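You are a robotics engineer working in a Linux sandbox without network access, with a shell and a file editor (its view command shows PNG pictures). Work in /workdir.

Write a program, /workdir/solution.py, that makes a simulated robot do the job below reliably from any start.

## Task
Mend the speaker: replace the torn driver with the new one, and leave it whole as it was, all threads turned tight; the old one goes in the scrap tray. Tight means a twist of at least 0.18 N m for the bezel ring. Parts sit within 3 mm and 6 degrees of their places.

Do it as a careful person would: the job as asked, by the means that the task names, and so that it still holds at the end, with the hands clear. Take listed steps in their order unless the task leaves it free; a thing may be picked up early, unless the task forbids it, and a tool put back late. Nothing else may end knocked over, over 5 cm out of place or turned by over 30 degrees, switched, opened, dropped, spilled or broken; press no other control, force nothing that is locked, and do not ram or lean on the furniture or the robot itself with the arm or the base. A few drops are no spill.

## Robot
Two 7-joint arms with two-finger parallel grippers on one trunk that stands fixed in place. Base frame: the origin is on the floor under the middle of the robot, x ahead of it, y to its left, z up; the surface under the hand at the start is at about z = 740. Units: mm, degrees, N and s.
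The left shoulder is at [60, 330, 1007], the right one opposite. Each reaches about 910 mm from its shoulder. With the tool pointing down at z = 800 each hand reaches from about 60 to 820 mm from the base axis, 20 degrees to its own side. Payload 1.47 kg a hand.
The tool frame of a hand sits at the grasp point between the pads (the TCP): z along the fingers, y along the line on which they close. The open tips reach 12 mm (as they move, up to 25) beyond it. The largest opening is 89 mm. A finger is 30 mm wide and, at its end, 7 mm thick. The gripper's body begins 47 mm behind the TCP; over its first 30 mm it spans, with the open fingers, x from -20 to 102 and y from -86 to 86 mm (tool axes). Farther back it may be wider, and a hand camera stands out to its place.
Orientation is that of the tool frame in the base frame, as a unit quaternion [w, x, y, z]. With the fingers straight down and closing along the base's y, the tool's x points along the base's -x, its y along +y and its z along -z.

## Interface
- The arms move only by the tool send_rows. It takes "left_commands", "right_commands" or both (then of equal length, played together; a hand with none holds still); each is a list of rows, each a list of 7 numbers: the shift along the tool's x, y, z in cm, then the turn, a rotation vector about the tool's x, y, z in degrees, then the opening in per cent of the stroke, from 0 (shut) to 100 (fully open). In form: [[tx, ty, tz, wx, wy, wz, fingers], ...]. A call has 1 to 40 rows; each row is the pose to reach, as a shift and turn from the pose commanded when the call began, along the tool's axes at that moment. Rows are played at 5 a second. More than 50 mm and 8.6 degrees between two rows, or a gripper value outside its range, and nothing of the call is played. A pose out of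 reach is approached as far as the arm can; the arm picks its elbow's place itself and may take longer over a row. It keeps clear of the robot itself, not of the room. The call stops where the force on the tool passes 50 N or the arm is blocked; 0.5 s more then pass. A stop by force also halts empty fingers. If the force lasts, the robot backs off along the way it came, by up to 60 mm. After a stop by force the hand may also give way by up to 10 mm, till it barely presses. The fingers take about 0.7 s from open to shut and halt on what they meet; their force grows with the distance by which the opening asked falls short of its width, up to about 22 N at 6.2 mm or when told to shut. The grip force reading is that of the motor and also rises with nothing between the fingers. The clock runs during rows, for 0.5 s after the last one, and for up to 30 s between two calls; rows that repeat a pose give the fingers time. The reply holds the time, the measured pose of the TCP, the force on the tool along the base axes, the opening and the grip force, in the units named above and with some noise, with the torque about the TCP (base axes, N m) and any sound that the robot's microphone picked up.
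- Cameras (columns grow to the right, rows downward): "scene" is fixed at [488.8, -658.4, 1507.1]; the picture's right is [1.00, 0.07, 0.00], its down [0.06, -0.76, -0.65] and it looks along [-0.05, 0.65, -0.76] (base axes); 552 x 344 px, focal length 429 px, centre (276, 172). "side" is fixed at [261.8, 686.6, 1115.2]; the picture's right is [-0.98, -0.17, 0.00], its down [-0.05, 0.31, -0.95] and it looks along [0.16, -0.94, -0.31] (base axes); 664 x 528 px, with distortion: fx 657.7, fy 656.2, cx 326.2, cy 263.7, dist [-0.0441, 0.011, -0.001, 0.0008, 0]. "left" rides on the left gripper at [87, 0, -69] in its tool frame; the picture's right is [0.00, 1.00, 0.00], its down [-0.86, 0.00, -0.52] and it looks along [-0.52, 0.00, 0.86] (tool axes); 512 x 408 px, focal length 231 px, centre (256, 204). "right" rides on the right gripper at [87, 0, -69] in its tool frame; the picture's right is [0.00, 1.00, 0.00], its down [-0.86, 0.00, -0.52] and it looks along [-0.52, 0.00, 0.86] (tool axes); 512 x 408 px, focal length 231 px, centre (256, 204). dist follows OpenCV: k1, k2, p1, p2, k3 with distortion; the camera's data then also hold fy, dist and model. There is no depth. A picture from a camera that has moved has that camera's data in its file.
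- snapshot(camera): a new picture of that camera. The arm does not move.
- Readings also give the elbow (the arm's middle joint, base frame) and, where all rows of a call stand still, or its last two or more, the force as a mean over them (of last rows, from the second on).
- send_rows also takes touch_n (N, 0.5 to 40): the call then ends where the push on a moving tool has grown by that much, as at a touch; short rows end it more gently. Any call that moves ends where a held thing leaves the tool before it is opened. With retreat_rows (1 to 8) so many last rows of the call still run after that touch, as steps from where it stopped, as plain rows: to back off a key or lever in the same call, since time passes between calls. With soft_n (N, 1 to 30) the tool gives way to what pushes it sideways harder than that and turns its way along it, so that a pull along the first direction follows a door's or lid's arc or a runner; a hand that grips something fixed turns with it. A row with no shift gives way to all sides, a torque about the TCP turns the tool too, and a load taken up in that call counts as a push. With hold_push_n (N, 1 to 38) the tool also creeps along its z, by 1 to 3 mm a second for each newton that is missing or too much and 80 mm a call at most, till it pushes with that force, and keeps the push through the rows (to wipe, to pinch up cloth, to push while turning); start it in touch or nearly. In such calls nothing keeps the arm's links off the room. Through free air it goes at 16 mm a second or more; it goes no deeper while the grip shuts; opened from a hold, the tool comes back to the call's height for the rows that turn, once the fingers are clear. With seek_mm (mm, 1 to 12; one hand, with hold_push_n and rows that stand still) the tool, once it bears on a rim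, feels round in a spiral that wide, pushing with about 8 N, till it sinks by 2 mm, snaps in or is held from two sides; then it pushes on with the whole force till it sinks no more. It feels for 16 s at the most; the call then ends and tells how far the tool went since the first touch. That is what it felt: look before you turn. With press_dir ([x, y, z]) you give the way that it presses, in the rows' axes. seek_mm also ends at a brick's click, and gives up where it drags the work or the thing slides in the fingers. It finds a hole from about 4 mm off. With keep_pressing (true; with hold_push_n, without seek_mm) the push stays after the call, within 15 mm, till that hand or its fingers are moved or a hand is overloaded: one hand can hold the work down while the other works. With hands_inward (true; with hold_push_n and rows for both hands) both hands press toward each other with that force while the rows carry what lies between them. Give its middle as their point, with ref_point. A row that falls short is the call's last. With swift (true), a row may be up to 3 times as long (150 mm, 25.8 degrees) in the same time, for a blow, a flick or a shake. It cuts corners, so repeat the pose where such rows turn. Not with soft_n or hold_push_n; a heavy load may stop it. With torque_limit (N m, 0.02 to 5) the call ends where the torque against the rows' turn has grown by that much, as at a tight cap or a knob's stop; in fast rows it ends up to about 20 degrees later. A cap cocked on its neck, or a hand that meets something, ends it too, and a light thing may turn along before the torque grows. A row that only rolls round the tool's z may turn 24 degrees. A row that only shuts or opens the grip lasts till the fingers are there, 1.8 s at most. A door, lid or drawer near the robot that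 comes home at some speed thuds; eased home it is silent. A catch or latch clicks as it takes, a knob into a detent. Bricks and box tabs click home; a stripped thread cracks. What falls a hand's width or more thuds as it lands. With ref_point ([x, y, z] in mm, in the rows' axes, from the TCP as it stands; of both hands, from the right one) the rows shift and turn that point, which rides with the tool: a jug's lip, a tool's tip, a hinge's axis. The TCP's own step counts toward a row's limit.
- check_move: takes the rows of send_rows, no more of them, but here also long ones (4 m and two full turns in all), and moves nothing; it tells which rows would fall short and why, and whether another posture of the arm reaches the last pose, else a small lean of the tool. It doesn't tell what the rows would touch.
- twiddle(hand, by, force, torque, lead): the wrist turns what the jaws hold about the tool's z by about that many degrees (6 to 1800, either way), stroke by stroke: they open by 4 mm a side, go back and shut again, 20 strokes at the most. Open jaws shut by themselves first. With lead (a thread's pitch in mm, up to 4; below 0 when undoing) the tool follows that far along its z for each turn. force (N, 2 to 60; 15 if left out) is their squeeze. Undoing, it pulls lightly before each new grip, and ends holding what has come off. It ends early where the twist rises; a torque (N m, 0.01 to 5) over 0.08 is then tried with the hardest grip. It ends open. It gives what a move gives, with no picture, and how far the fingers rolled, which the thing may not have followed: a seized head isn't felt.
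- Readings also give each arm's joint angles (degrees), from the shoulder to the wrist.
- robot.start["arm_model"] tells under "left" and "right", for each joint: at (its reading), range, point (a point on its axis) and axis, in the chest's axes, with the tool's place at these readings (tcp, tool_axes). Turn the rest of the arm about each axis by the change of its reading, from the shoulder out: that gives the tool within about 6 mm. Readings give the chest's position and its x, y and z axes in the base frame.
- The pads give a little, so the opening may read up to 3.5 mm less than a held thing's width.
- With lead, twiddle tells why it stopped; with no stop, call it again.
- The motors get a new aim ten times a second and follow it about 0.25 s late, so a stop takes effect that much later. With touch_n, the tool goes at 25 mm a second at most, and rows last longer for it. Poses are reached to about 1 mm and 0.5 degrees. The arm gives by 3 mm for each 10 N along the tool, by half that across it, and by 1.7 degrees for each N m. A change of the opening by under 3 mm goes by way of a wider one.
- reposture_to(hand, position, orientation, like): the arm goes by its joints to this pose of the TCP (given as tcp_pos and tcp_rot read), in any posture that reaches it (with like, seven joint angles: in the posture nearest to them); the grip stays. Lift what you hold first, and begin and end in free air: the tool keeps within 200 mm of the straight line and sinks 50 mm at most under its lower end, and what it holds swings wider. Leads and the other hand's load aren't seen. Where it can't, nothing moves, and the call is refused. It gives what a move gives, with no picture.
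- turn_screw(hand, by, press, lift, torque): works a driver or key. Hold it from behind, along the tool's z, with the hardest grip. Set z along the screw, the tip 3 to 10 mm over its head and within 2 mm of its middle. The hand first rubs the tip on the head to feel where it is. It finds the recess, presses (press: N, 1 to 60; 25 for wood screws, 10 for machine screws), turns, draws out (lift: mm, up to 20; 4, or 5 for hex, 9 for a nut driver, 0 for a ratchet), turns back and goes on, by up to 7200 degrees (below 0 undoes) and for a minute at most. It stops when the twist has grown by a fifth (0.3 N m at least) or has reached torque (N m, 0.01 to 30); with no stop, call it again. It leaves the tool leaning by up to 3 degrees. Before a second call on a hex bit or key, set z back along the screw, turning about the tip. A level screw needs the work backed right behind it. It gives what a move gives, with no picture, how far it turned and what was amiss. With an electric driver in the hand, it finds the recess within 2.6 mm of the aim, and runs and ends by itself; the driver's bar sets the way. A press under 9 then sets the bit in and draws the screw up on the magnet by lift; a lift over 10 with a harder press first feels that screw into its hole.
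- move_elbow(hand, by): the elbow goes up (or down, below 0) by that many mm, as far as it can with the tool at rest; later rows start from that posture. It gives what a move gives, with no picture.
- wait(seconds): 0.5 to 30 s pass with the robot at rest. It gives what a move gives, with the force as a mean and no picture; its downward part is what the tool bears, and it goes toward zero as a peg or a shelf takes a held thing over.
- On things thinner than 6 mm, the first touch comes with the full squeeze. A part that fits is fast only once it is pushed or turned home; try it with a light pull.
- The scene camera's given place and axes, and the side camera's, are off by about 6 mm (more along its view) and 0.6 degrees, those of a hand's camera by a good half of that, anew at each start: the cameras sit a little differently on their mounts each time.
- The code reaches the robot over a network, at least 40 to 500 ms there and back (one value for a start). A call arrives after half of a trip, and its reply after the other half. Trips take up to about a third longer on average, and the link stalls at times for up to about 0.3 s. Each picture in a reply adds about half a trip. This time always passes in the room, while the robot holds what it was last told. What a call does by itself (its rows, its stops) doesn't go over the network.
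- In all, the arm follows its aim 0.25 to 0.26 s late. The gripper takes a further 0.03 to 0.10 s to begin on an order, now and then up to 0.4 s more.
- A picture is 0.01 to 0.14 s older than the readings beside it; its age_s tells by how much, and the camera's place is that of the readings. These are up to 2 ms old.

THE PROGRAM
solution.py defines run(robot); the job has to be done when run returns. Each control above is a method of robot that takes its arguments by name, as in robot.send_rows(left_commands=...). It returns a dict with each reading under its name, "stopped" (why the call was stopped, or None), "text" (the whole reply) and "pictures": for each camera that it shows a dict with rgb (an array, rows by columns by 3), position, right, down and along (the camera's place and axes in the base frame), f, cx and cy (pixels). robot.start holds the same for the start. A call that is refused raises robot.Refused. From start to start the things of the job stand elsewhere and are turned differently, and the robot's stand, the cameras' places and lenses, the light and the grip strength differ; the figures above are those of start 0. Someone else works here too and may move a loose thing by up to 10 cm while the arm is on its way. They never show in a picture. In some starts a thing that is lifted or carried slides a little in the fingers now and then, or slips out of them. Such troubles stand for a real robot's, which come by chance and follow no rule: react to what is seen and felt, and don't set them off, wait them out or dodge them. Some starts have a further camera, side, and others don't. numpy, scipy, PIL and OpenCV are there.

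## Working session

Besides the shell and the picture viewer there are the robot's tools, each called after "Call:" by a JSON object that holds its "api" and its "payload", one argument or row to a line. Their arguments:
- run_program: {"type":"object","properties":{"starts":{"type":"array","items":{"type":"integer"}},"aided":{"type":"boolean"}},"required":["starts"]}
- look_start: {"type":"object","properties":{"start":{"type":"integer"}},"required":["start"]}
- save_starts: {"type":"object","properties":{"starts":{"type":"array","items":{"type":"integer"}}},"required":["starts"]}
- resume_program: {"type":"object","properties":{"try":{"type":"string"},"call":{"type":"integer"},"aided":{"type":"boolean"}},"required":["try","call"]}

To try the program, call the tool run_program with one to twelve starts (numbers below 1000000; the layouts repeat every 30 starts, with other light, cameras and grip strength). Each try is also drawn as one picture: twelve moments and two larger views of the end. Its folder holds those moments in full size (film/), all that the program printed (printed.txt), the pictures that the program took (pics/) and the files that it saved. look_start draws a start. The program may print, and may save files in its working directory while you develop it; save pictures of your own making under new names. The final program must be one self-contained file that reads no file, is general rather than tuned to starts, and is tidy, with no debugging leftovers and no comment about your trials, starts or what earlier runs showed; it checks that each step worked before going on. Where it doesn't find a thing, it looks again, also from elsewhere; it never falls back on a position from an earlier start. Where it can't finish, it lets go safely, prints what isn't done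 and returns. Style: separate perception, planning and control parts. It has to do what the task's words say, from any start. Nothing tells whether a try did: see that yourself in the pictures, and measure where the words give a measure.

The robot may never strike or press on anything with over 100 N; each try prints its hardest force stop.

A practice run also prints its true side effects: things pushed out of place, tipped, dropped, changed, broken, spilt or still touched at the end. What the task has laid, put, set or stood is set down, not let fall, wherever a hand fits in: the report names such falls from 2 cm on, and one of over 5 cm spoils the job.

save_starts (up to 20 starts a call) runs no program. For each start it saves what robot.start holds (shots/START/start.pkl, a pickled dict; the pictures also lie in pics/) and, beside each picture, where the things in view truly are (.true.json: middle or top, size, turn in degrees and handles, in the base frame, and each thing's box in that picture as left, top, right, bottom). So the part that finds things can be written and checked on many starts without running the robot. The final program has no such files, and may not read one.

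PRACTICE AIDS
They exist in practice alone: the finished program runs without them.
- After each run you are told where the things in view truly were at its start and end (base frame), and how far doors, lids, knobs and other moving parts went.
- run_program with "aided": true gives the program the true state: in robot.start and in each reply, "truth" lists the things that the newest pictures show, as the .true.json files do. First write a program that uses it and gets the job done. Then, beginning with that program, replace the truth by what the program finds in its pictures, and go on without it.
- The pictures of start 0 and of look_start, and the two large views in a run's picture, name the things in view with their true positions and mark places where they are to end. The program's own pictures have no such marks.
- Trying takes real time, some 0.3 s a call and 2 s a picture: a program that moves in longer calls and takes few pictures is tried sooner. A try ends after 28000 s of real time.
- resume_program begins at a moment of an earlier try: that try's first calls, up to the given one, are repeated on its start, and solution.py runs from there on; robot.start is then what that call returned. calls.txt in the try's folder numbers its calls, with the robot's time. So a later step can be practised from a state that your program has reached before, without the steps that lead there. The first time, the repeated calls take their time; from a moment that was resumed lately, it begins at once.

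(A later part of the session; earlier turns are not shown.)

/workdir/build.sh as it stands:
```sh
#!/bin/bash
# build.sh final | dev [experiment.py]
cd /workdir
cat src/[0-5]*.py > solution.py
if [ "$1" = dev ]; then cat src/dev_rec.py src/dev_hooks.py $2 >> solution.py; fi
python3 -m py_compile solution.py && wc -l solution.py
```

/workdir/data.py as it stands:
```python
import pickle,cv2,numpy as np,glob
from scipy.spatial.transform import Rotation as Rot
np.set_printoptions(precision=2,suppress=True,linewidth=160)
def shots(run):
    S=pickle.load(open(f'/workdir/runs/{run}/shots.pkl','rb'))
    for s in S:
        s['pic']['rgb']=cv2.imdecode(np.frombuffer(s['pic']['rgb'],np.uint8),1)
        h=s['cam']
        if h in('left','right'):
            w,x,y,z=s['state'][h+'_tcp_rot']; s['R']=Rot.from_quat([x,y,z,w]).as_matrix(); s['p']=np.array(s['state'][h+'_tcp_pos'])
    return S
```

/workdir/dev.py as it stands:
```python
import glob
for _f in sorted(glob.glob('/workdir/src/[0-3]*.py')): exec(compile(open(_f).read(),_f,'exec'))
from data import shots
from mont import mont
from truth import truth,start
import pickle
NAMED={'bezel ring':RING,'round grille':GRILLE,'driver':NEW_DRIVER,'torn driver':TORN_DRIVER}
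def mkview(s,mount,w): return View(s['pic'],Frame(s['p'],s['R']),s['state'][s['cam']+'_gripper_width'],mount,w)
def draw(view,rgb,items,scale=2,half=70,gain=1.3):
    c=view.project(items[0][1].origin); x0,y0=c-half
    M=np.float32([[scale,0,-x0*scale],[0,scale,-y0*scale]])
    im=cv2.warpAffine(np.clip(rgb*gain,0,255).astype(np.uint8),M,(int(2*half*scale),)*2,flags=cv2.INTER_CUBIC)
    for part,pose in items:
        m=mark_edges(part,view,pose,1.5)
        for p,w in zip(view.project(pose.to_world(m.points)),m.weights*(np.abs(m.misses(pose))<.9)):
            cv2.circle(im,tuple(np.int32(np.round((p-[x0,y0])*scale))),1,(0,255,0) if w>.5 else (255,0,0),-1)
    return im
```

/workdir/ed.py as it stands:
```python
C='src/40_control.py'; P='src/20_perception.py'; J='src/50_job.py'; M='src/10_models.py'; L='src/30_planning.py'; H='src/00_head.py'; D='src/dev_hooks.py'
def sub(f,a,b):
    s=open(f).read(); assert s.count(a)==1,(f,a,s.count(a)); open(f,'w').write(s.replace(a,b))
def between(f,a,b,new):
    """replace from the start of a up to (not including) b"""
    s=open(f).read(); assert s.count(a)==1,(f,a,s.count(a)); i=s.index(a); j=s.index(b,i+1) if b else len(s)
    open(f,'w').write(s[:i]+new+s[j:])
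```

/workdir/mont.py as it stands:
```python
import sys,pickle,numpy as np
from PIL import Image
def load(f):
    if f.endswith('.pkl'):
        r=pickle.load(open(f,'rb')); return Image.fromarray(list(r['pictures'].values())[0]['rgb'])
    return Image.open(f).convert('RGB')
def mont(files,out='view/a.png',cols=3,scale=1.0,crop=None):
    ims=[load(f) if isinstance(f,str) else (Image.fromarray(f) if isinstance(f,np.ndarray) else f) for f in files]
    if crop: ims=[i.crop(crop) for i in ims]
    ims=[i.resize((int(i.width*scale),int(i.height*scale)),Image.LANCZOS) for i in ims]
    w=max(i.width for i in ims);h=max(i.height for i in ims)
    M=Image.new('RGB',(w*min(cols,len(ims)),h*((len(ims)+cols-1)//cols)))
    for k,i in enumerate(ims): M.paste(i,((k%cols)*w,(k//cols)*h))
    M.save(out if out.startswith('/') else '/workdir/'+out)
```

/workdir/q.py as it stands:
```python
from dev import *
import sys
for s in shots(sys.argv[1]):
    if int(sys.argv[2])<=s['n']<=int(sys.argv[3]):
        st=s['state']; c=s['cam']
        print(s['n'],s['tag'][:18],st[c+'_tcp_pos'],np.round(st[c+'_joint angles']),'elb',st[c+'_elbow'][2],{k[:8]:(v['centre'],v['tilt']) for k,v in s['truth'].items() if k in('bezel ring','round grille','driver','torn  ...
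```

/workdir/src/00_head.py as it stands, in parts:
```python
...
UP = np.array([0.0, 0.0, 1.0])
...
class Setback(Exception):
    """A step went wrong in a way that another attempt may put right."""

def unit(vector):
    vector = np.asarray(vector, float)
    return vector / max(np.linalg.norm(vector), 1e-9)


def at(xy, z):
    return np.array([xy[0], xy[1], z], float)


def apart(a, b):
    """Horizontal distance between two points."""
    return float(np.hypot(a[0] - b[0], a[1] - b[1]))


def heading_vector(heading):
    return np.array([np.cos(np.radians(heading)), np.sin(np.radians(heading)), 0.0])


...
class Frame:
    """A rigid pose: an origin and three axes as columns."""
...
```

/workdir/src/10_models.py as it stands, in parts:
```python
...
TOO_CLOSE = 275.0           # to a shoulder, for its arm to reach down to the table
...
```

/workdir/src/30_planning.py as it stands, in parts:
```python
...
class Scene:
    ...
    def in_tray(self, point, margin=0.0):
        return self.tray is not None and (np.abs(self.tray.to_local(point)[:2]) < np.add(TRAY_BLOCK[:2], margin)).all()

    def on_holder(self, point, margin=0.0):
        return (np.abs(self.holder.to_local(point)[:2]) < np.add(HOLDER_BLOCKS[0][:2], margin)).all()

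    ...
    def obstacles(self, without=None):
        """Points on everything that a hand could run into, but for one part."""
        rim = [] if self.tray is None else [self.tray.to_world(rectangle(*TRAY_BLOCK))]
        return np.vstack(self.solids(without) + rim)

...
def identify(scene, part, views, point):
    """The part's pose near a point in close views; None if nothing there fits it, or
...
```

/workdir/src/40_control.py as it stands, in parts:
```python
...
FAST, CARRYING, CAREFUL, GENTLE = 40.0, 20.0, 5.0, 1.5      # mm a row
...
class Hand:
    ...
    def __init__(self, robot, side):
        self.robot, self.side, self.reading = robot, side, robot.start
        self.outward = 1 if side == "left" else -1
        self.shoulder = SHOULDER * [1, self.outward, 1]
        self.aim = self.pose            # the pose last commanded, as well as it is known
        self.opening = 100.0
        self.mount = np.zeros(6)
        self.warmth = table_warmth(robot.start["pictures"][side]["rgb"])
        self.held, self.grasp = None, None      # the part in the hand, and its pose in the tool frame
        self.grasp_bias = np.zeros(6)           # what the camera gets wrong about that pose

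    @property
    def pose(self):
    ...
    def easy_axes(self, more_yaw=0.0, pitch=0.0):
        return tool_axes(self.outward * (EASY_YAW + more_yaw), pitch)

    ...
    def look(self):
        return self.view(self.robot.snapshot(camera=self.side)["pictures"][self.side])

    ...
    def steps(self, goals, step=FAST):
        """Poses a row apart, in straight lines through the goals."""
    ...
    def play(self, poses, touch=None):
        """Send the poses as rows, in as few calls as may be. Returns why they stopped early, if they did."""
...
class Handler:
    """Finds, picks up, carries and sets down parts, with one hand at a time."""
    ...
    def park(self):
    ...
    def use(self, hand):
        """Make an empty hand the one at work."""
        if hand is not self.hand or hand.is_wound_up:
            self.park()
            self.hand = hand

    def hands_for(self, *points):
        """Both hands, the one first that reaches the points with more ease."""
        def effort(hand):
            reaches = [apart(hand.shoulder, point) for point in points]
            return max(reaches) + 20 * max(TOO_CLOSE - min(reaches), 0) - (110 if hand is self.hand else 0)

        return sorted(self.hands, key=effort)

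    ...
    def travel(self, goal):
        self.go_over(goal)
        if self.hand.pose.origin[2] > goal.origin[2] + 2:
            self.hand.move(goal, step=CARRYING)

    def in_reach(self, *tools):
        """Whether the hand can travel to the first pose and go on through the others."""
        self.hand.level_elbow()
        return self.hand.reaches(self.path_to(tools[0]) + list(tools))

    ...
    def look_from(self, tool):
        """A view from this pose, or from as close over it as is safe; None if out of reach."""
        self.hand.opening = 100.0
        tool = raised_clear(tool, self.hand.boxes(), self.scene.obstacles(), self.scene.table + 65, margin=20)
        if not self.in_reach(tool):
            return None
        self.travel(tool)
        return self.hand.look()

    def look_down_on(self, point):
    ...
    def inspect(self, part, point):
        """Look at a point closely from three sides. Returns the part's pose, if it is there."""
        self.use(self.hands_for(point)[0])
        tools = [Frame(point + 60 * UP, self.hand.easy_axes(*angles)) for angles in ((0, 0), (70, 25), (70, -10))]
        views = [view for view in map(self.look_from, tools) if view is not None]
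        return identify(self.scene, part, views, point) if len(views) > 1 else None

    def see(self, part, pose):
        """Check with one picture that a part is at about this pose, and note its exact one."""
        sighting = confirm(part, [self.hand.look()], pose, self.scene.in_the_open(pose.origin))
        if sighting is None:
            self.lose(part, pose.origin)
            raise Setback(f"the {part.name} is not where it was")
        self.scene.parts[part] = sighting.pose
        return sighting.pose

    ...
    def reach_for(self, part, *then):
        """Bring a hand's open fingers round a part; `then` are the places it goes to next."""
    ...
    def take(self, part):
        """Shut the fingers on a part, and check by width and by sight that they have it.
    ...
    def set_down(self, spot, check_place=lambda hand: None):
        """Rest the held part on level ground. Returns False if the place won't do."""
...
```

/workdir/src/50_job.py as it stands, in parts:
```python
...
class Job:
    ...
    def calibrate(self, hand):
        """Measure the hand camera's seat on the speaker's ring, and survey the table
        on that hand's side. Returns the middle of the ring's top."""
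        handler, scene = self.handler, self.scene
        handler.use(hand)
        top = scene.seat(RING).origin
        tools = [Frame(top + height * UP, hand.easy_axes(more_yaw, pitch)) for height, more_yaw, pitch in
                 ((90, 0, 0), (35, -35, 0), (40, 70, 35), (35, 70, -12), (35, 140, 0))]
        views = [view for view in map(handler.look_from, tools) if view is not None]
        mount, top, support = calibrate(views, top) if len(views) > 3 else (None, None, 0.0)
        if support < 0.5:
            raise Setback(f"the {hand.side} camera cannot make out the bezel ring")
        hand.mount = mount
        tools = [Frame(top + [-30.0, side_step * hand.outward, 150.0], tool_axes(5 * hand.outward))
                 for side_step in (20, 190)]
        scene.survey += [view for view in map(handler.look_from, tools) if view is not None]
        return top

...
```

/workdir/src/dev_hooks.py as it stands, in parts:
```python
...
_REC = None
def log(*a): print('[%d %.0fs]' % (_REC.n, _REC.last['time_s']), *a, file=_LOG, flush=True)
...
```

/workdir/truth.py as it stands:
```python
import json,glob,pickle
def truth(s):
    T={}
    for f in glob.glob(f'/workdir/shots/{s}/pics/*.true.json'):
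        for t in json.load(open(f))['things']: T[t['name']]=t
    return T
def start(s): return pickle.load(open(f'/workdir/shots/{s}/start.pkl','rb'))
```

Call:
{"api": "run_program", "payload": {
  "starts": [30,31,32,33,34,35,36,37,38,39,40,41],
  "aided": true
}}

```text
start 30: the program ran to its end; ended at 559 s after 242 calls; force stops 0; side effects: none; picture: runs/023_start30/film.png
truly, at the start (base frame, mm): driver middle [566.0, -306.0, 754.0], turned -153.0 degrees; round grille middle [510.0, -60.0, 828.0], turned -90.0 degrees; bezel ring middle [510.0, -60.0, 820.0], turned -90.0 degrees; torn driver middle [510.0, -60.0, 810.0], turned -90.0 degrees; can scrap top [390.0, 68.0, 744.0], turned -90.0 degrees; scrap tray middle [390.0, 68.0, 752.0], turned -90.0 degrees; leaflet middle [728.0, -61.0, 873.0], turned -90.0 degrees
truly, at the end (base frame, mm): driver middle [510.0, -60.0, 810.0], turned -169.0 degrees; round grille middle [509.0, -60.0, 828.0], turned -90.0 degrees; bezel ring middle [510.0, -60.0, 820.0], turned -116.0 degrees; torn driver middle [392.0, 68.0, 758.0], turned -90.0 degrees; can scrap top [390.0, 68.0, 744.0], turned -90.0 degrees; spider ring middle [420.0, -600.0, 746.0], turned -90.0 degrees; voice coil middle [410.0, -720.0, 769.0], turned -90.0 degrees; woofer cone middle [580.0, -650.0, 755.0], turned -90.0 degrees
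Setback: the new driver is not where it was.
The speaker is mended.

start 31: the program ran to its end; ended at 534 s after 221 calls; force stops 0; side effects: none; picture: runs/023_start31/film.png
truly, at the start (base frame, mm): driver middle [391.0, -256.0, 754.0], turned -47.0 degrees; round grille middle [460.0, -60.0, 828.0], turned -90.0 degrees; bezel ring middle [460.0, -60.0, 820.0], turned -90.0 degrees; torn driver middle [460.0, -60.0, 810.0], turned -90.0 degrees; can scrap top [347.0, 73.0, 744.0], turned -92.0 degrees; scrap tray middle [347.0, 73.0, 752.0], turned -92.0 degrees; leaflet middle [638.0, -132.0, 873.0], turned -83.0 degrees; spider ring middle [370.0, -600.0, 746.0], turned -90.0 degrees; woofer cone middle [530.0, -650.0, 755.0], turned -90.0 degrees
truly, at the end (base frame, mm): driver middle [460.0, -60.0, 810.0], turned -47.0 degrees; round grille middle [460.0, -59.0, 828.0], turned -90.0 degrees; bezel ring middle [460.0, -60.0, 820.0], turned -116.0 degrees; torn driver middle [347.0, 73.0, 758.0], turned -90.0 degrees; can scrap top [347.0, 73.0, 744.0], turned -92.0 degrees; spider ring middle [370.0, -600.0, 746.0], turned -90.0 degrees; woofer cone middle [530.0, -650.0, 755.0], turned -90.0 degrees; voice coil middle [360.0, -720.0, 769.0], turned -90.0 degrees
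The speaker is mended.

start 32: the program ran to its end; ended at 501 s after 216 calls; force stops 0; side effects: none; picture: runs/023_start32/film.png
truly, at the start (base frame, mm): driver middle [410.0, -220.0, 754.0], turned -54.0 degrees; round grille middle [460.0, -10.0, 828.0], turned -90.0 degrees; bezel ring middle [460.0, -10.0, 820.0], turned -90.0 degrees; torn driver middle [460.0, -10.0, 810.0], turned -90.0 degrees; can scrap top [486.0, 171.0, 744.0], turned -88.0 degrees; scrap tray middle [486.0, 171.0, 752.0], turned -88.0 degrees; leaflet middle [703.0, -134.0, 873.0], turned -98.0 degrees
truly, at the end (base frame, mm): driver middle [460.0, -10.0, 810.0], turned -54.0 degrees; round grille middle [460.0, -10.0, 828.0], turned -90.0 degrees; bezel ring middle [460.0, -10.0, 820.0], turned -115.0 degrees; torn driver middle [487.0, 170.0, 758.0], turned -90.0 degrees; can scrap top [486.0, 171.0, 744.0], turned -88.0 degrees; spider ring middle [370.0, -550.0, 746.0], turned -90.0 degrees; woofer cone middle [530.0, -600.0, 755.0], turned -90.0 degrees; voice coil middle [360.0, -670.0, 769.0], turned -90.0 degrees; scrap tray middle [486.0, 171.0, 752.0], turned -88.0 degrees
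The speaker is mended.

start 33: the program ran to its end; ended at 663 s after 249 calls; force stops 0; side effects: none; picture: runs/023_start33/film.png
truly, at the start (base frame, mm): driver middle [324.0, -27.0, 754.0], turned 122.0 degrees; round grille middle [410.0, 90.0, 828.0], turned -90.0 degrees; bezel ring middle [410.0, 90.0, 820.0], turned -90.0 degrees; torn driver middle [410.0, 90.0, 810.0], turned -90.0 degrees; can scrap top [306.0, 324.0, 744.0], turned -86.0 degrees; scrap tray middle [306.0, 324.0, 752.0], turned -86.0 degrees; leaflet middle [675.0, 178.0, 873.0], turned -84.0 degrees
truly, at the end (base frame, mm): driver middle [410.0, 90.0, 810.0], turned 121.0 degrees; round grille middle [410.0, 90.0, 828.0], turned -91.0 degrees; bezel ring middle [410.0, 90.0, 820.0], turned 116.0 degrees; torn driver middle [307.0, 324.0, 758.0], turned -91.0 degrees; can scrap top [306.0, 324.0, 744.0], turned -86.0 degrees; woofer cone middle [480.0, -500.0, 755.0], turned -90.0 degrees; spider ring middle [320.0, -450.0, 746.0], turned -90.0 degrees; voice coil middle [310.0, -570.0, 769.0], turned -90.0 degrees; scrap tray middle [306.0, 324.0, 752.0], turned -86.0 degrees; woofer frame middle [417.0, -740.0, 782.0], turned -90.0 degrees
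Setback: the bezel ring is not where it was.
The speaker is mended.

start 34: the program ran to its end; ended at 527 s after 225 calls; force stops 0; side effects: none; picture: runs/023_start34/film.png
truly, at the start (base frame, mm): driver middle [514.0, -113.0, 754.0], turned 143.0 degrees; round grille middle [460.0, 40.0, 828.0], turned -90.0 degrees; bezel ring middle [460.0, 40.0, 820.0], turned -90.0 degrees; torn driver middle [460.0, 40.0, 810.0], turned -90.0 degrees; can scrap top [466.0, 280.0, 744.0], turned -86.0 degrees; scrap tray middle [466.0, 280.0, 752.0], turned -86.0 degrees; leaflet middle [736.0, -25.0, 873.0], turned -84.0 degrees; spider ring middle [370.0, -500.0, 746.0], turned -90.0 degrees
truly, at the end (base frame, mm): driver middle [460.0, 40.0, 810.0], turned 142.0 degrees; round grille middle [460.0, 40.0, 828.0], turned -91.0 degrees; bezel ring middle [460.0, 40.0, 820.0], turned -114.0 degrees; torn driver middle [466.0, 280.0, 758.0], turned -90.0 degrees; can scrap top [466.0, 280.0, 744.0], turned -86.0 degrees; spider ring middle [370.0, -500.0, 746.0], turned -90.0 degrees; voice coil middle [360.0, -620.0, 769.0], turned -90.0 degrees; woofer cone middle [530.0, -550.0, 755.0], turned -90.0 degrees; scrap tray middle [466.0, 280.0, 752.0], turned -86.0 degrees
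The speaker is mended.

start 35: the program ran to its end; ended at 500 s after 224 calls; force stops 0; side effects: none; picture: runs/023_start35/film.png
truly, at the start (base frame, mm): driver middle [423.0, -263.0, 754.0], turned -140.0 degrees; round grille middle [410.0, 40.0, 828.0], turned -90.0 degrees; bezel ring middle [410.0, 40.0, 820.0], turned -90.0 degrees; torn driver middle [410.0, 40.0, 810.0], turned -90.0 degrees; can scrap top [349.0, 270.0, 744.0], turned -99.0 degrees; leaflet middle [711.0, -25.0, 873.0], turned -102.0 degrees; scrap tray middle [349.0, 270.0, 752.0], turned -99.0 degrees
truly, at the end (base frame, mm): driver middle [410.0, 40.0, 810.0], turned -139.0 degrees; round grille middle [410.0, 40.0, 828.0], turned -89.0 degrees; bezel ring middle [410.0, 40.0, 820.0], turned -117.0 degrees; torn driver middle [347.0, 272.0, 758.0], turned -90.0 degrees; can scrap top [349.0, 270.0, 744.0], turned -99.0 degrees; spider ring middle [320.0, -500.0, 746.0], turned -90.0 degrees; woofer cone middle [480.0, -550.0, 755.0], turned -90.0 degrees; scrap tray middle [349.0, 270.0, 752.0], turned -99.0 degrees; voice coil middle [310.0, -620.0, 769.0], turned -90.0 degrees
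The speaker is mended.

start 36: the program ran to its end; ended at 1023 s after 634 calls; force stops 0; side effects: none; picture: runs/023_start36/film.png
truly, at the start (base frame, mm): driver middle [467.0, -173.0, 754.0], turned -88.0 degrees; round grille middle [410.0, -60.0, 828.0], turned -90.0 degrees; bezel ring middle [410.0, -60.0, 820.0], turned -90.0 degrees; torn driver middle [410.0, -60.0, 810.0], turned -90.0 degrees; can scrap top [439.0, 151.0, 744.0], turned -51.0 degrees; scrap tray middle [439.0, 151.0, 752.0], turned -51.0 degrees; leaflet middle [691.0, -97.0, 873.0], turned -94.0 degrees
truly, at the end (base frame, mm): driver middle [410.0, -60.0, 810.0], turned -88.0 degrees; round grille middle [222.0, -82.0, 744.0], turned -92.0 degrees; bezel ring middle [349.0, -219.0, 755.0], turned -95.0 degrees; torn driver middle [440.0, 150.0, 758.0], turned -90.0 degrees; can scrap top [439.0, 151.0, 744.0], turned -51.0 degrees; spider ring middle [320.0, -600.0, 746.0], turned -90.0 degrees; woofer cone middle [480.0, -650.0, 755.0], turned -90.0 degrees; voice coil middle [310.0, -720.0, 769.0], turned -90.0 degrees; scrap tray middle [439.0, 151.0, 752.0], turned -51.0 degrees
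Setback: the grille is not where it was.
Setback: the right arm fell short.
Setback: the right arm fell short.
Setback: the right arm fell short.
Setback: the right arm fell short.
Setback: the right arm fell short.
Setback: the right arm fell short.
Setback: the right arm fell short.
Setback: the right arm fell short.
Setback: the right arm fell short.
Setback: the right arm fell short.
Setback: the right arm fell short.
Setback: the right arm fell short.
Setback: the right arm fell short.
Setback: the right arm fell short.
Setback: the right arm fell short.
Setback: the right arm fell short.
Setback: the right arm fell short.
Setback: the right arm fell short.
Setback: the right arm fell short.
Setback: the right arm fell short.
Setback: the right arm fell short.
Setback: the right arm fell short.
Setback: the right arm fell short.
Setback: the right arm fell short.
Setback: the right arm fell short.
Setback: the right arm fell short.
Setback: the right arm fell short.
Setback: the right arm fell short.
Setback: the right arm fell short.
Setback: the right arm fell short.
Stopped: too much has gone wrong.
Not done: put the grille back; screw the bezel ring on tight.

start 37: the program ran to its end; ended at 523 s after 222 calls; force stops 0; side effects: none; picture: runs/023_start37/film.png
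truly, at the start (base frame, mm): driver middle [492.0, 123.0, 754.0], turned -105.0 degrees; round grille middle [410.0, 90.0, 828.0], turned -90.0 degrees; bezel ring middle [410.0, 90.0, 820.0], turned -90.0 degrees; torn driver middle [410.0, 90.0, 810.0], turned -90.0 degrees; can scrap top [348.0, 300.0, 744.0], turned -90.0 degrees; scrap tray middle [348.0, 300.0, 752.0], turned -90.0 degrees; leaflet middle [696.0, 62.0, 873.0], turned -73.0 degrees
truly, at the end (base frame, mm): driver middle [410.0, 90.0, 810.0], turned -105.0 degrees; round grille middle [410.0, 90.0, 828.0], turned -90.0 degrees; bezel ring middle [410.0, 90.0, 820.0], turned 75.0 degrees; torn driver middle [347.0, 301.0, 758.0], turned -90.0 degrees; can scrap top [348.0, 300.0, 744.0], turned -90.0 degrees; woofer cone middle [480.0, -500.0, 755.0], turned -90.0 degrees; spider ring middle [320.0, -450.0, 746.0], turned -90.0 degrees; voice coil middle [310.0, -570.0, 769.0], turned -90.0 degrees; scrap tray middle [348.0, 300.0, 752.0], turned -90.0 degrees; woofer frame middle [417.0, -740.0, 782.0], turned -90.0 degrees
The speaker is mended.

start 38: the program ran to its end; ended at 504 s after 229 calls; force stops 0; side effects: none; picture: runs/023_start38/film.png
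truly, at the start (base frame, mm): driver middle [558.0, -193.0, 754.0], turned -9.0 degrees; round grille middle [510.0, -60.0, 828.0], turned -90.0 degrees; bezel ring middle [510.0, -60.0, 820.0], turned -90.0 degrees; torn driver middle [510.0, -60.0, 810.0], turned -90.0 degrees; can scrap top [381.0, 135.0, 744.0], turned -74.0 degrees; scrap tray middle [381.0, 135.0, 752.0], turned -74.0 degrees; leaflet middle [784.0, -114.0, 873.0], turned -95.0 degrees
truly, at the end (base frame, mm): driver middle [511.0, -60.0, 810.0], turned -9.0 degrees; round grille middle [511.0, -60.0, 828.0], turned -90.0 degrees; bezel ring middle [510.0, -60.0, 820.0], turned -115.0 degrees; torn driver middle [381.0, 134.0, 758.0], turned -90.0 degrees; can scrap top [381.0, 135.0, 744.0], turned -74.0 degrees; spider ring middle [420.0, -600.0, 746.0], turned -90.0 degrees; voice coil middle [410.0, -720.0, 769.0], turned -90.0 degrees; woofer cone middle [580.0, -650.0, 755.0], turned -90.0 degrees; scrap tray middle [381.0, 135.0, 752.0], turned -74.0 degrees
The speaker is mended.

start 39: the program ran to its end; ended at 488 s after 220 calls; force stops 0; side effects: none; picture: runs/023_start39/film.png
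truly, at the start (base frame, mm): driver middle [516.0, -220.0, 754.0], turned 77.0 degrees; round grille middle [460.0, -60.0, 828.0], turned -90.0 degrees; bezel ring middle [460.0, -60.0, 820.0], turned -90.0 degrees; torn driver middle [460.0, -60.0, 810.0], turned -90.0 degrees; can scrap top [389.0, 151.0, 744.0], turned -93.0 degrees; scrap tray middle [389.0, 151.0, 752.0], turned -93.0 degrees; leaflet middle [747.0, -30.0, 873.0], turned -80.0 degrees
truly, at the end (base frame, mm): driver middle [459.0, -60.0, 810.0], turned 77.0 degrees; round grille middle [460.0, -60.0, 828.0], turned -90.0 degrees; bezel ring middle [460.0, -60.0, 820.0], turned -116.0 degrees; torn driver middle [389.0, 152.0, 758.0], turned -90.0 degrees; can scrap top [389.0, 151.0, 744.0], turned -93.0 degrees; spider ring middle [370.0, -600.0, 746.0], turned -90.0 degrees; woofer cone middle [530.0, -650.0, 755.0], turned -90.0 degrees; voice coil middle [360.0, -720.0, 769.0], turned -90.0 degrees; scrap tray middle [389.0, 151.0, 752.0], turned -93.0 degrees
The speaker is mended.

start 40: the program ran to its end; ended at 521 s after 217 calls; force stops 0; side effects: none; picture: runs/023_start40/film.png
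truly, at the start (base frame, mm): driver middle [532.0, -152.0, 754.0], turned 116.0 degrees; round grille middle [460.0, -10.0, 828.0], turned -90.0 degrees; bezel ring middle [460.0, -10.0, 820.0], turned -90.0 degrees; torn driver middle [460.0, -10.0, 810.0], turned -90.0 degrees; can scrap top [405.0, 230.0, 744.0], turned -126.0 degrees; scrap tray middle [405.0, 230.0, 752.0], turned -126.0 degrees; leaflet middle [733.0, -68.0, 873.0], turned -81.0 degrees
truly, at the end (base frame, mm): driver middle [459.0, -10.0, 810.0], turned 116.0 degrees; round grille middle [460.0, -10.0, 828.0], turned -98.0 degrees; bezel ring middle [460.0, -10.0, 820.0], turned -116.0 degrees; torn driver middle [406.0, 230.0, 758.0], turned -91.0 degrees; can scrap top [405.0, 230.0, 744.0], turned -126.0 degrees; spider ring middle [370.0, -550.0, 746.0], turned -90.0 degrees; woofer cone middle [530.0, -600.0, 755.0], turned -90.0 degrees; scrap tray middle [405.0, 230.0, 752.0], turned -126.0 degrees; voice coil middle [360.0, -670.0, 769.0], turned -90.0 degrees
The speaker is mended.

start 41: the program ran to its end; ended at 546 s after 228 calls; force stops 0; side effects: none; picture: runs/023_start41/film.png
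truly, at the start (base frame, mm): driver middle [489.0, -261.0, 754.0], turned 56.0 degrees; round grille middle [410.0, -60.0, 828.0], turned -90.0 degrees; bezel ring middle [410.0, -60.0, 820.0], turned -90.0 degrees; torn driver middle [410.0, -60.0, 810.0], turned -90.0 degrees; can scrap top [446.0, 194.0, 744.0], turned -70.0 degrees; scrap tray middle [446.0, 194.0, 752.0], turned -70.0 degrees; leaflet middle [691.0, -128.0, 873.0], turned -91.0 degrees
truly, at the end (base frame, mm): driver middle [410.0, -59.0, 810.0], turned 57.0 degrees; round grille middle [410.0, -60.0, 828.0], turned -90.0 degrees; bezel ring middle [410.0, -60.0, 820.0], turned -118.0 degrees; torn driver middle [445.0, 193.0, 758.0], turned -90.0 degrees; can scrap top [446.0, 194.0, 744.0], turned -70.0 degrees; spider ring middle [320.0, -600.0, 746.0], turned -90.0 degrees; woofer cone middle [480.0, -650.0, 755.0], turned -90.0 degrees; scrap tray middle [446.0, 194.0, 752.0], turned -70.0 degrees; voice coil middle [310.0, -720.0, 769.0], turned -90.0 degrees
The speaker is mended.
```

```bash
cd /workdir; cat runs/023_start36/log.txt | cut -c1-200 | sed -n '/grille is not where/,$p' | head -48; python3 q.py 023_start36 130 240 | cut -c1-125
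```

```text
[150 323s]   !! reach_for Setback('the grille is not where it was')
[150 323s] recover
[153 329s] search grille [ 289.9 -120.7  748.6]
[158 333s]     find_strays [[237.4 -84.3 748.5] [804.4 315.3 748.5]]  0.1s
[158 333s] inspect grille [237.4 -84.3 748.5]
[167 345s]   !! inspect Setback('the right arm fell short')
[167 345s] recover
[170 351s] search grille [ 289.9 -120.7  748.6]
[174 356s]     find_strays [[237.8 -84.2 748.5] [806.2 314.3 748.5]]  0.1s
[174 356s] inspect grille [237.8 -84.2 748.5]
[183 368s]   !! inspect Setback('the right arm fell short')
[183 368s] recover
[186 374s] search grille [ 289.9 -120.7  748.6]
[190 379s]     find_strays [[239.4 -83.4 748.5] [817.8 316.1 748.5]]  0.1s
[190 379s] inspect grille [239.4 -83.4 748.5]
[199 391s]   !! inspect Setback('the right arm fell short')
[199 391s] recover
[202 397s] search grille [ 289.9 -120.7  748.6]
[206 402s]     find_strays [[236.4 -86.1 748.5] [802.3 317.2 748.5]]  0.1s
[206 402s] inspect grille [236.4 -86.1 748.5]
[215 415s]   !! inspect Setback('the right arm fell short')
[215 415s] recover
[218 421s] search grille [ 289.9 -120.7  748.6]
[222 426s]     find_strays [[236.4 -86.1 748.5] [810.5 318.8 748.5]]  0.1s
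[222 426s] inspect grille [236.4 -86.1 748.5]
[231 438s]   !! inspect Setback('the right arm fell short')
[231 438s] recover
[234 444s] search grille [ 289.9 -120.7  748.6]
[238 450s]     find_strays [[237.4 -83.9 748.5] [799.7 317.5 748.5]]  0.1s
[238 450s] inspect grille [237.4 -83.9 748.5]
[247 462s]   !! inspect Setback('the right arm fell short')
[247 462s] recover
[250 467s] search grille [ 289.9 -120.7  748.6]
[254 472s]     find_strays [[237.5 -86.1 748.5] [799.3 319.5 748.5]]  0.1s
[254 472s] inspect grille [237.5 -86.1 748.5]
[263 484s]   !! inspect Setback('the right arm fell short')
[263 484s] recover
[266 490s] search grille [ 289.9 -120.7  748.6]
[270 496s]     find_strays [[237.1 -85.6 748.5] [799.1 317.4 748.5]]  0.1s
[270 496s] inspect grille [237.1 -85.6 748.5]
[279 507s]   !! inspect Setback('the right arm fell short')
[279 507s] recover
[282 514s] search grille [ 289.9 -120.7  748.6]
[286 519s]     find_strays [[235.8 -87.2 748.5] [802.3 318.6 748.5]]  0.1s
[286 519s] inspect grille [235.8 -87.2 748.5]
[295 531s]   !! inspect Setback('the right arm fell short')
[295 531s] recover
[298 537s] search grille [ 289.9 -120.7  748.6]
131 reach_for new driv [468.1, -173.5, 823.6] [-58.  68.  92. 128. -72.  78. -91.] elb 1117.4 {'driver': ([467.0, -173.0, 754
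135 take new driver [467.0, -174.2, 785.7] [-57.  70.  87. 130. -77.  75. -90.] elb 1102.3 {'driver': ([466.0, -174.0, 754.0]
138 check_grasp  [410.4, -61.2, 875.6] [-43.  63.  98. 126. -64.  80. -78.] elb 1147.2 {'driver': ([410.0, -61.0, 844.0], 0),
143 check_grasp  [410.2, -60.0, 841.6] [-41.  64.  93. 127. -67.  77. -77.] elb 1139.0 {'driver': ([410.0, -60.0, 810.0], 0),
146 let_go  [410.1, -58.8, 880.1] [-42.  62.  98. 125. -63.  80. -78.] elb 1153.6 {'driver': ([410.0, -60.0, 810.0], 0), 'rou
150 reach_for grille [290.9, -121.3, 802.3] [-60.  65.  98. 154. -72.  71. -67.] elb 1135.9 {'driver': ([410.0, -60.0, 810.0]
158 search grille [360.1, -120.4, 961.1] [-58.  65. 118. 132. -54.  92. -89.] elb 1150.5 {'driver': ([410.0, -60.0, 810.0], 0
162 inspect grille [237.0, -84.8, 816.8] [-52.  62. 103. 156. -67.  69. -58.] elb 1158.0 {'driver': ([410.0, -60.0, 810.0], 0
174 search grille [360.0, -121.9, 960.9] [-58.  67. 118. 132. -54.  93. -88.] elb 1146.3 {'driver': ([410.0, -60.0, 810.0], 0
178 inspect grille [238.2, -83.7, 818.9] [-52.  63. 103. 155. -67.  71. -57.] elb 1149.4 {'driver': ([410.0, -60.0, 810.0], 0
190 search grille [360.9, -123.9, 961.5] [-58.  67. 118. 133. -54.  93. -88.] elb 1144.6 {'driver': ([410.0, -60.0, 810.0], 0
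194 inspect grille [240.2, -83.7, 818.6] [-52.  63. 103. 155. -67.  71. -57.] elb 1150.3 {'driver': ([410.0, -60.0, 810.0], 0
206 search grille [360.6, -119.8, 960.7] [-57.  67. 118. 132. -54.  93. -88.] elb 1144.5 {'driver': ([410.0, -60.0, 810.0], 0
210 inspect grille [235.6, -86.1, 816.8] [-52.  63. 103. 156. -67.  71. -57.] elb 1152.6 {'driver': ([410.0, -60.0, 810.0], 0
222 search grille [358.7, -121.1, 961.7] [-52.  75. 119. 132. -59. 101. -83.] elb 1103.6 {'driver': ([410.0, -60.0, 810.0], 0
226 inspect grille [235.6, -86.7, 818.7] [-49.  76. 102. 155. -73.  82. -53.] elb 1090.4 {'driver': ([410.0, -60.0, 810.0], 0
238 search grille [358.7, -120.1, 960.8] [-53.  75. 119. 132. -59. 100. -84.] elb 1108.7 {'driver': ([410.0, -60.0, 810.0], 0
```

View /workdir/runs/023_start36/film.png

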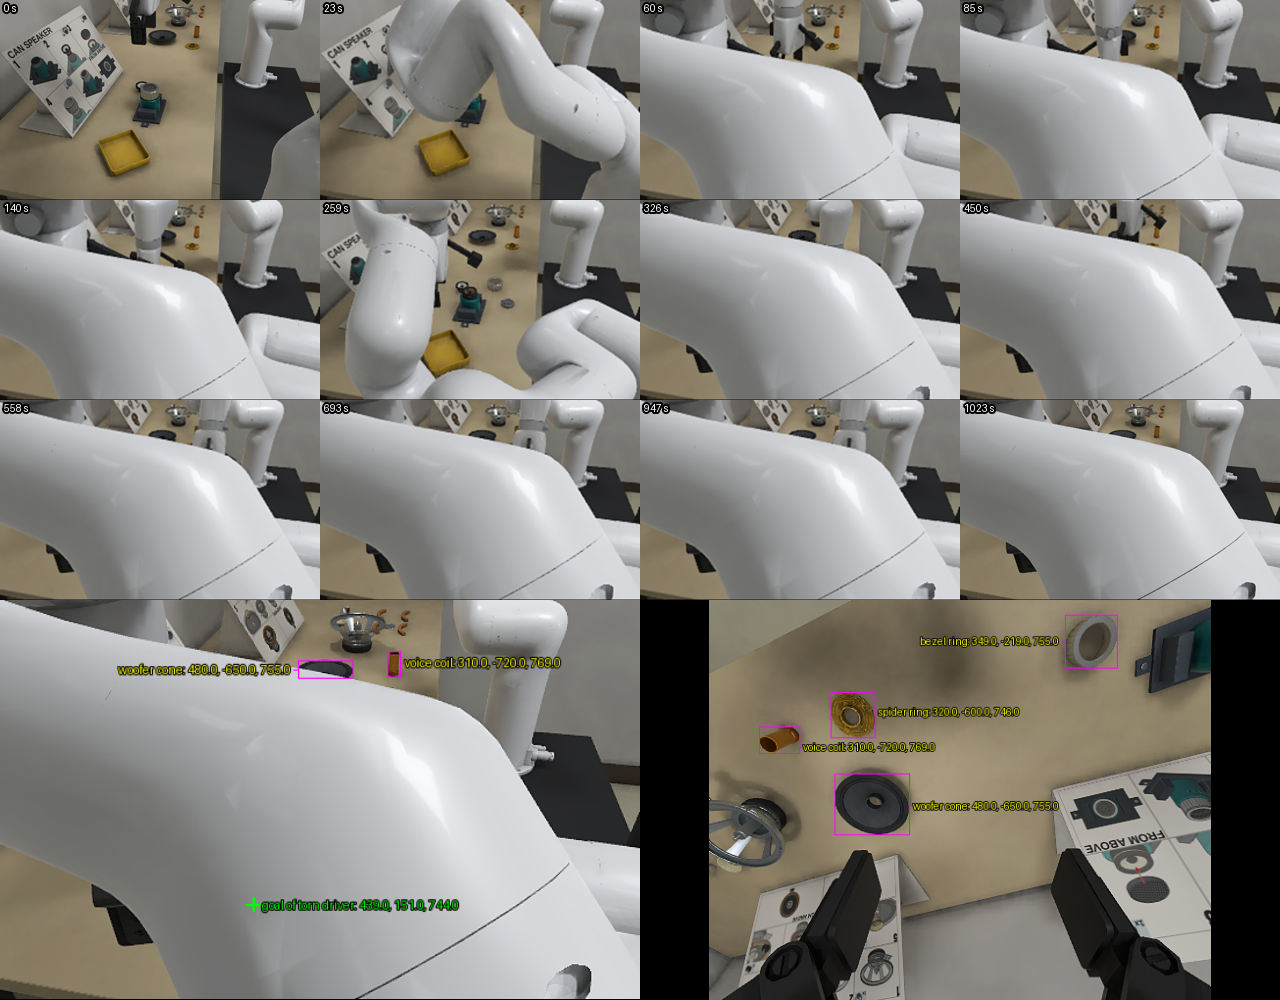

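```bash
cd /workdir; cat > p1.py <<'EOF'
from ed import *
sub(H,'''def unit(vector):''','''class Shortfall(Setback):
    """An arm did not get to the pose that it was sent to."""


def unit(vector):''')
sub(C,'''        self.grasp_bias = np.zeros(6)           # what the camera gets wrong about that pose
''','''        self.grasp_bias = np.zeros(6)           # what the camera gets wrong about that pose
        self.shortfalls = []                    # places that the arm has failed to get to
''')
sub(C,'''            self.aim = self.pose
            self.play(self.steps([*goals[-2::-1], start], min(step, CARRYING)))
            self.aim = self.pose
            raise Setback(f"the {self.side} arm fell short")
''','''            self.shortfalls.append(goals[-1].origin)
            self.aim = self.pose
            self.play(self.steps([*goals[-2::-1], start], min(step, CARRYING)))
            self.aim = self.pose
            raise Shortfall(f"the {self.side} arm fell short")
''')
sub(C,'''            return max(reaches) + 20 * max(TOO_CLOSE - min(reaches), 0) - (110 if hand is self.hand else 0)
''','''            cramp = 20 * max(TOO_CLOSE - min(reaches), 0)
            failures = sum(apart(point, place) < 70 for point in points for place in hand.shortfalls)
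            return max(reaches) + cramp + 400 * failures - (110 if hand is self.hand else 0)
''')
sub(C,'''        if not self.in_reach(tool):
            return None
        self.travel(tool)
        return self.hand.look()
''','''        with contextlib.suppress(Shortfall):
            if self.in_reach(tool):
                self.travel(tool)
                return self.hand.look()
        return None

    def views_from(self, tools):
        return [view for view in map(self.look_from, tools) if view is not None]
''')
between(C,'''        self.use(self.hands_for(point)[0])
        tools = [Frame(point + 60''','''    def see(self''','''        for hand in self.hands_for(point):
            self.use(hand)
            sides = (hand.easy_axes(*angles) for angles in ((0, 0), (70, 25), (70, -10)))
            views = self.views_from(Frame(point + 60 * UP, axes) for axes in sides)
            if len(views) > 1:
                return identify(self.scene, part, views, point)
        return None

''')
sub(J,'views = [view for view in map(handler.look_from, tools) if view is not None]','views = handler.views_from(tools)')
sub(J,'scene.survey += [view for view in map(handler.look_from, tools) if view is not None]','scene.survey += handler.views_from(tools)')
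EOF
python3 p1.py; cat > e8.py <<'EOF'
# after a part is set aside, shift it by 60-100 mm (as the person would) without telling the program
_set_aside=Handler.set_aside
_st={'done':set()}
def _shifting(self):
    part=self.hand.held; _set_aside(self)
    if part in _st['done']: return
    _st['done'].add(part)
    rng=_st.setdefault('rng',np.random.default_rng(int(abs(_REC.start['left_tcp_pos'][0]*1000+_REC.start['right_tcp_pos'][1]*77))+_SEED))
    sc=self.scene; old=sc.parts[part]; obs=sc.obstacles(without=part); obs=obs[obs[:,2]<sc.table+60]
    for _ in range(200):
        spot=at(old.origin+rng.uniform(70,100)*heading_vector(rng.uniform(110,290)),sc.table)
        if spot[0]>sc.holder.origin[0]-192 and np.hypot(*(obs-spot)[:,:2].T).min()>45 and not sc.in_tray(spot) and not sc.on_holder(spot): break
    else: return
    log('SHIFT',part.name,old.origin,spot)
    self.reach_for(part,spot); self.take(part)
    if not self.set_down(spot): log('SHIFT failed'); return _set_aside(self)
    self.park(); _st.setdefault('fake',{})[part]=old
    for h in self.hands: h.shortfalls.clear()
Handler.set_aside=_shifting
_reach=Handler.reach_for
def _reach2(self,part,*then):
    if part in _st.get('fake',{}): self.scene.parts[part]=_st['fake'].pop(part)
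    return _reach(self,part,*then)
Handler.reach_for=_reach2
_SEED=1
EOF
./build.sh dev e8.py
```

```text
2002 solution.py
```

Call:
{"api": "run_program", "payload": {
  "starts": [36,44,47,50,53,54,59,55],
  "aided": true
}}

```text
start 36: the program ran to its end; ended at 650 s after 312 calls; force stops 0; side effects: none; picture: runs/024_start36/film.png
truly, at the start (base frame, mm): driver middle [467.0, -173.0, 754.0], turned -88.0 degrees; round grille middle [410.0, -60.0, 828.0], turned -90.0 degrees; bezel ring middle [410.0, -60.0, 820.0], turned -90.0 degrees; torn driver middle [410.0, -60.0, 810.0], turned -90.0 degrees; can scrap top [439.0, 151.0, 744.0], turned -51.0 degrees; scrap tray middle [439.0, 151.0, 752.0], turned -51.0 degrees; leaflet middle [691.0, -97.0, 873.0], turned -94.0 degrees
truly, at the end (base frame, mm): driver middle [410.0, -60.0, 810.0], turned -88.0 degrees; round grille middle [410.0, -60.0, 828.0], turned -90.0 degrees; bezel ring middle [410.0, -60.0, 820.0], turned -116.0 degrees; torn driver middle [439.0, 149.0, 758.0], turned -90.0 degrees; can scrap top [439.0, 151.0, 744.0], turned -51.0 degrees; spider ring middle [320.0, -600.0, 746.0], turned -90.0 degrees; woofer cone middle [480.0, -650.0, 755.0], turned -90.0 degrees; voice coil middle [310.0, -720.0, 769.0], turned -90.0 degrees; scrap tray middle [439.0, 151.0, 752.0], turned -51.0 degrees
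Setback: the grille is not where it was.
Setback: the bezel ring is not where it was.
The speaker is mended.

start 44: the program ran to its end; ended at 765 s after 365 calls; force stops 0; side effects: none; picture: runs/024_start44/film.png
truly, at the start (base frame, mm): driver middle [507.0, -132.0, 754.0], turned -136.0 degrees; round grille middle [410.0, -60.0, 828.0], turned -90.0 degrees; bezel ring middle [410.0, -60.0, 820.0], turned -90.0 degrees; torn driver middle [410.0, -60.0, 810.0], turned -90.0 degrees; can scrap top [330.0, 219.0, 744.0], turned -93.0 degrees; scrap tray middle [330.0, 219.0, 752.0], turned -93.0 degrees; leaflet middle [708.0, 33.0, 873.0], turned -75.0 degrees
truly, at the end (base frame, mm): driver middle [410.0, -60.0, 810.0], turned -136.0 degrees; round grille middle [410.0, -59.0, 828.0], turned -89.0 degrees; bezel ring middle [410.0, -60.0, 820.0], turned -118.0 degrees; torn driver middle [330.0, 219.0, 758.0], turned -90.0 degrees; can scrap top [330.0, 219.0, 744.0], turned -93.0 degrees; spider ring middle [320.0, -600.0, 746.0], turned -90.0 degrees; woofer cone middle [480.0, -650.0, 755.0], turned -90.0 degrees; scrap tray middle [330.0, 219.0, 752.0], turned -93.0 degrees; voice coil middle [310.0, -720.0, 769.0], turned -90.0 degrees
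Setback: the grille is not where it was.
Setback: the grille is not where it was.
Setback: the bezel ring is not where it was.
The speaker is mended.

start 47: the program ran to its end; ended at 700 s after 331 calls; force stops 0; side effects: none; picture: runs/024_start47/film.png
truly, at the start (base frame, mm): driver middle [425.0, -209.0, 754.0], turned -120.0 degrees; round grille middle [410.0, -60.0, 828.0], turned -90.0 degrees; bezel ring middle [410.0, -60.0, 820.0], turned -90.0 degrees; torn driver middle [410.0, -60.0, 810.0], turned -90.0 degrees; can scrap top [352.0, 114.0, 744.0], turned -84.0 degrees; scrap tray middle [352.0, 114.0, 752.0], turned -84.0 degrees; leaflet middle [657.0, 29.0, 873.0], turned -86.0 degrees
truly, at the end (base frame, mm): driver middle [411.0, -60.0, 810.0], turned -120.0 degrees; round grille middle [411.0, -60.0, 828.0], turned -91.0 degrees; bezel ring middle [410.0, -60.0, 820.0], turned -119.0 degrees; torn driver middle [352.0, 114.0, 758.0], turned -90.0 degrees; can scrap top [352.0, 114.0, 744.0], turned -84.0 degrees; spider ring middle [320.0, -600.0, 746.0], turned -90.0 degrees; woofer cone middle [480.0, -650.0, 755.0], turned -90.0 degrees; voice coil middle [310.0, -720.0, 769.0], turned -90.0 degrees
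Setback: the grille is not where it was.
Setback: the bezel ring is not where it was.
The speaker is mended.

start 50: the program ran to its end; ended at 658 s after 320 calls; force stops 0; side effects: none; picture: runs/024_start50/film.png
truly, at the start (base frame, mm): driver middle [434.0, -192.0, 754.0], turned -161.0 degrees; round grille middle [410.0, -60.0, 828.0], turned -90.0 degrees; bezel ring middle [410.0, -60.0, 820.0], turned -90.0 degrees; torn driver middle [410.0, -60.0, 810.0], turned -90.0 degrees; can scrap top [354.0, 127.0, 744.0], turned -63.0 degrees; leaflet middle [668.0, -129.0, 873.0], turned -96.0 degrees; scrap tray middle [354.0, 127.0, 752.0], turned -63.0 degrees; woofer cone middle [480.0, -650.0, 755.0], turned -90.0 degrees
truly, at the end (base frame, mm): driver middle [410.0, -60.0, 810.0], turned -160.0 degrees; round grille middle [410.0, -60.0, 828.0], turned -90.0 degrees; bezel ring middle [410.0, -60.0, 820.0], turned -114.0 degrees; torn driver middle [355.0, 126.0, 758.0], turned -90.0 degrees; can scrap top [354.0, 127.0, 744.0], turned -63.0 degrees; spider ring middle [320.0, -600.0, 746.0], turned -90.0 degrees; woofer cone middle [480.0, -650.0, 755.0], turned -90.0 degrees; voice coil middle [310.0, -720.0, 769.0], turned -90.0 degrees
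Setback: the grille is not where it was.
Setback: the bezel ring is not where it was.
The speaker is mended.

start 53: the program ran to its end; ended at 462 s after 209 calls; force stops 0; side effects: none; picture: runs/024_start53/film.png
truly, at the start (base frame, mm): driver middle [361.0, -298.0, 754.0], turned 163.0 degrees; round grille middle [410.0, -110.0, 828.0], turned -90.0 degrees; bezel ring middle [410.0, -110.0, 820.0], turned -90.0 degrees; torn driver middle [410.0, -110.0, 810.0], turned -90.0 degrees; can scrap top [288.0, 87.0, 744.0], turned -100.0 degrees; scrap tray middle [288.0, 87.0, 752.0], turned -100.0 degrees; leaflet middle [711.0, -118.0, 873.0], turned -85.0 degrees
truly, at the end (base frame, mm): driver middle [361.0, -298.0, 754.0], turned 163.0 degrees; round grille middle [448.0, -344.0, 744.0], turned -90.0 degrees; bezel ring middle [413.0, -482.0, 755.0], turned -95.0 degrees; torn driver middle [410.0, -110.0, 810.0], turned -90.0 degrees; can scrap top [288.0, 87.0, 744.0], turned -100.0 degrees; spider ring middle [320.0, -650.0, 746.0], turned -90.0 degrees; woofer cone middle [480.0, -700.0, 755.0], turned -90.0 degrees
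Stopped: the scrap tray is nowhere to be seen.
Not done: put the torn driver in the scrap tray; fit the new driver; put the grille back; screw the bezel ring on tight.

start 54: the program ran to its end; ended at 653 s after 333 calls; force stops 0; side effects: none; picture: runs/024_start54/film.png
truly, at the start (base frame, mm): driver middle [320.0, -69.0, 754.0], turned -133.0 degrees; round grille middle [410.0, 90.0, 828.0], turned -90.0 degrees; bezel ring middle [410.0, 90.0, 820.0], turned -90.0 degrees; torn driver middle [410.0, 90.0, 810.0], turned -90.0 degrees; can scrap top [424.0, 264.0, 744.0], turned -98.0 degrees; scrap tray middle [424.0, 264.0, 752.0], turned -98.0 degrees; leaflet middle [682.0, 112.0, 873.0], turned -103.0 degrees
truly, at the end (base frame, mm): driver middle [410.0, 90.0, 810.0], turned -133.0 degrees; round grille middle [410.0, 90.0, 828.0], turned -89.0 degrees; bezel ring middle [410.0, 90.0, 820.0], turned 71.0 degrees; torn driver middle [423.0, 263.0, 758.0], turned -90.0 degrees; can scrap top [424.0, 264.0, 744.0], turned -98.0 degrees; woofer cone middle [480.0, -500.0, 755.0], turned -90.0 degrees; spider ring middle [320.0, -450.0, 746.0], turned -90.0 degrees; voice coil middle [310.0, -570.0, 769.0], turned -90.0 degrees; scrap tray middle [424.0, 264.0, 752.0], turned -98.0 degrees; woofer frame middle [416.0, -740.0, 782.0], turned -90.0 degrees
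Setback: the grille is not where it was.
Setback: the bezel ring is not where it was.
The speaker is mended.

start 59: the program ran to its end; ended at 666 s after 317 calls; force stops 0; side effects: none; picture: runs/024_start59/film.png
truly, at the start (base frame, mm): driver middle [489.0, -94.0, 754.0], turned 101.0 degrees; round grille middle [410.0, -110.0, 828.0], turned -90.0 degrees; bezel ring middle [410.0, -110.0, 820.0], turned -90.0 degrees; torn driver middle [410.0, -110.0, 810.0], turned -90.0 degrees; can scrap top [348.0, 72.0, 744.0], turned -120.0 degrees; scrap tray middle [348.0, 72.0, 752.0], turned -120.0 degrees; leaflet middle [643.0, -71.0, 873.0], turned -94.0 degrees
truly, at the end (base frame, mm): driver middle [410.0, -110.0, 810.0], turned 101.0 degrees; round grille middle [410.0, -110.0, 828.0], turned -90.0 degrees; bezel ring middle [410.0, -110.0, 820.0], turned -116.0 degrees; torn driver middle [349.0, 71.0, 758.0], turned -90.0 degrees; can scrap top [348.0, 72.0, 744.0], turned -120.0 degrees; spider ring middle [320.0, -650.0, 746.0], turned -90.0 degrees; woofer cone middle [480.0, -700.0, 755.0], turned -90.0 degrees
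Setback: the grille is not where it was.
Setback: the bezel ring is not where it was.
The speaker is mended.

start 55: the program ran to its end; ended at 720 s after 332 calls; force stops 0; side effects: none; picture: runs/024_start55/film.png
truly, at the start (base frame, mm): driver middle [506.0, -248.0, 754.0], turned 119.0 degrees; round grille middle [560.0, -110.0, 828.0], turned -90.0 degrees; bezel ring middle [560.0, -110.0, 820.0], turned -90.0 degrees; torn driver middle [560.0, -110.0, 810.0], turned -90.0 degrees; can scrap top [493.0, 86.0, 744.0], turned -106.0 degrees; scrap tray middle [493.0, 86.0, 752.0], turned -106.0 degrees
truly, at the end (base frame, mm): driver middle [560.0, -110.0, 810.0], turned 118.0 degrees; round grille middle [560.0, -110.0, 828.0], turned -90.0 degrees; bezel ring middle [560.0, -110.0, 820.0], turned -117.0 degrees; torn driver middle [493.0, 85.0, 758.0], turned -93.0 degrees; can scrap top [493.0, 86.0, 744.0], turned -106.0 degrees; spider ring middle [470.0, -650.0, 746.0], turned -90.0 degrees
Setback: the grille is not where it was.
Setback: the bezel ring is not where it was.
The speaker is mended.
```

```bash
cd /workdir; grep -E "find_tray|look_for_tray|CHECK" runs/024_start53/log.txt | cut -c1-160 | head -24; python3 - <<'EOF'
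from dev import *
S=[s for s in shots('024_start53') if s['tag'].startswith('look_for_tray')]
print([(s['n'],s['cam'],np.round(s['state'][s['cam']+'_tcp_pos']).tolist()) for s in S[:6]])
mont([s['pic']['rgb'] for s in S[:3]],cols=3)
EOF
```

```text
[60 113s]     find_tray F([289.1  85.9 740.6] t0.0 h0)  0.2s
[142 357s] look_for_tray [289.1  85.9 740.6]
[145 362s]     find_tray None  0.0s
[148 365s]     find_tray None  0.0s
[151 368s]     find_tray None  0.0s
[156 378s]     find_tray None  0.0s
[163 389s]     find_tray None  0.0s
[169 399s]     find_tray None  0.0s
[174 408s]     find_tray None  0.0s
[177 412s]     find_tray None  0.0s
[182 422s]     find_tray None  0.0s
[187 432s]     find_tray None  0.0s
[192 439s]     find_tray None  0.0s
[195 442s]     find_tray None  0.0s
[198 446s]     find_tray None  0.0s
[201 450s]     find_tray None  0.0s
[204 454s]     find_tray None  0.0s
[207 457s]     find_tray None  0.0s
[207 457s]   !! look_for_tray Trouble('the scrap tray is nowhere to be seen')
[(145, 'left', [360.0, 85.0, 959.0]), (148, 'left', [360.0, 90.0, 961.0]), (151, 'left', [460.0, 90.0, 961.0]), (156, 'right', [360.0, -110.0, 960.0]), (163, 'left', [360.0, 311.0, 960.0]), (169, 'right', [461.0, -110.0, 960.0])]
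```

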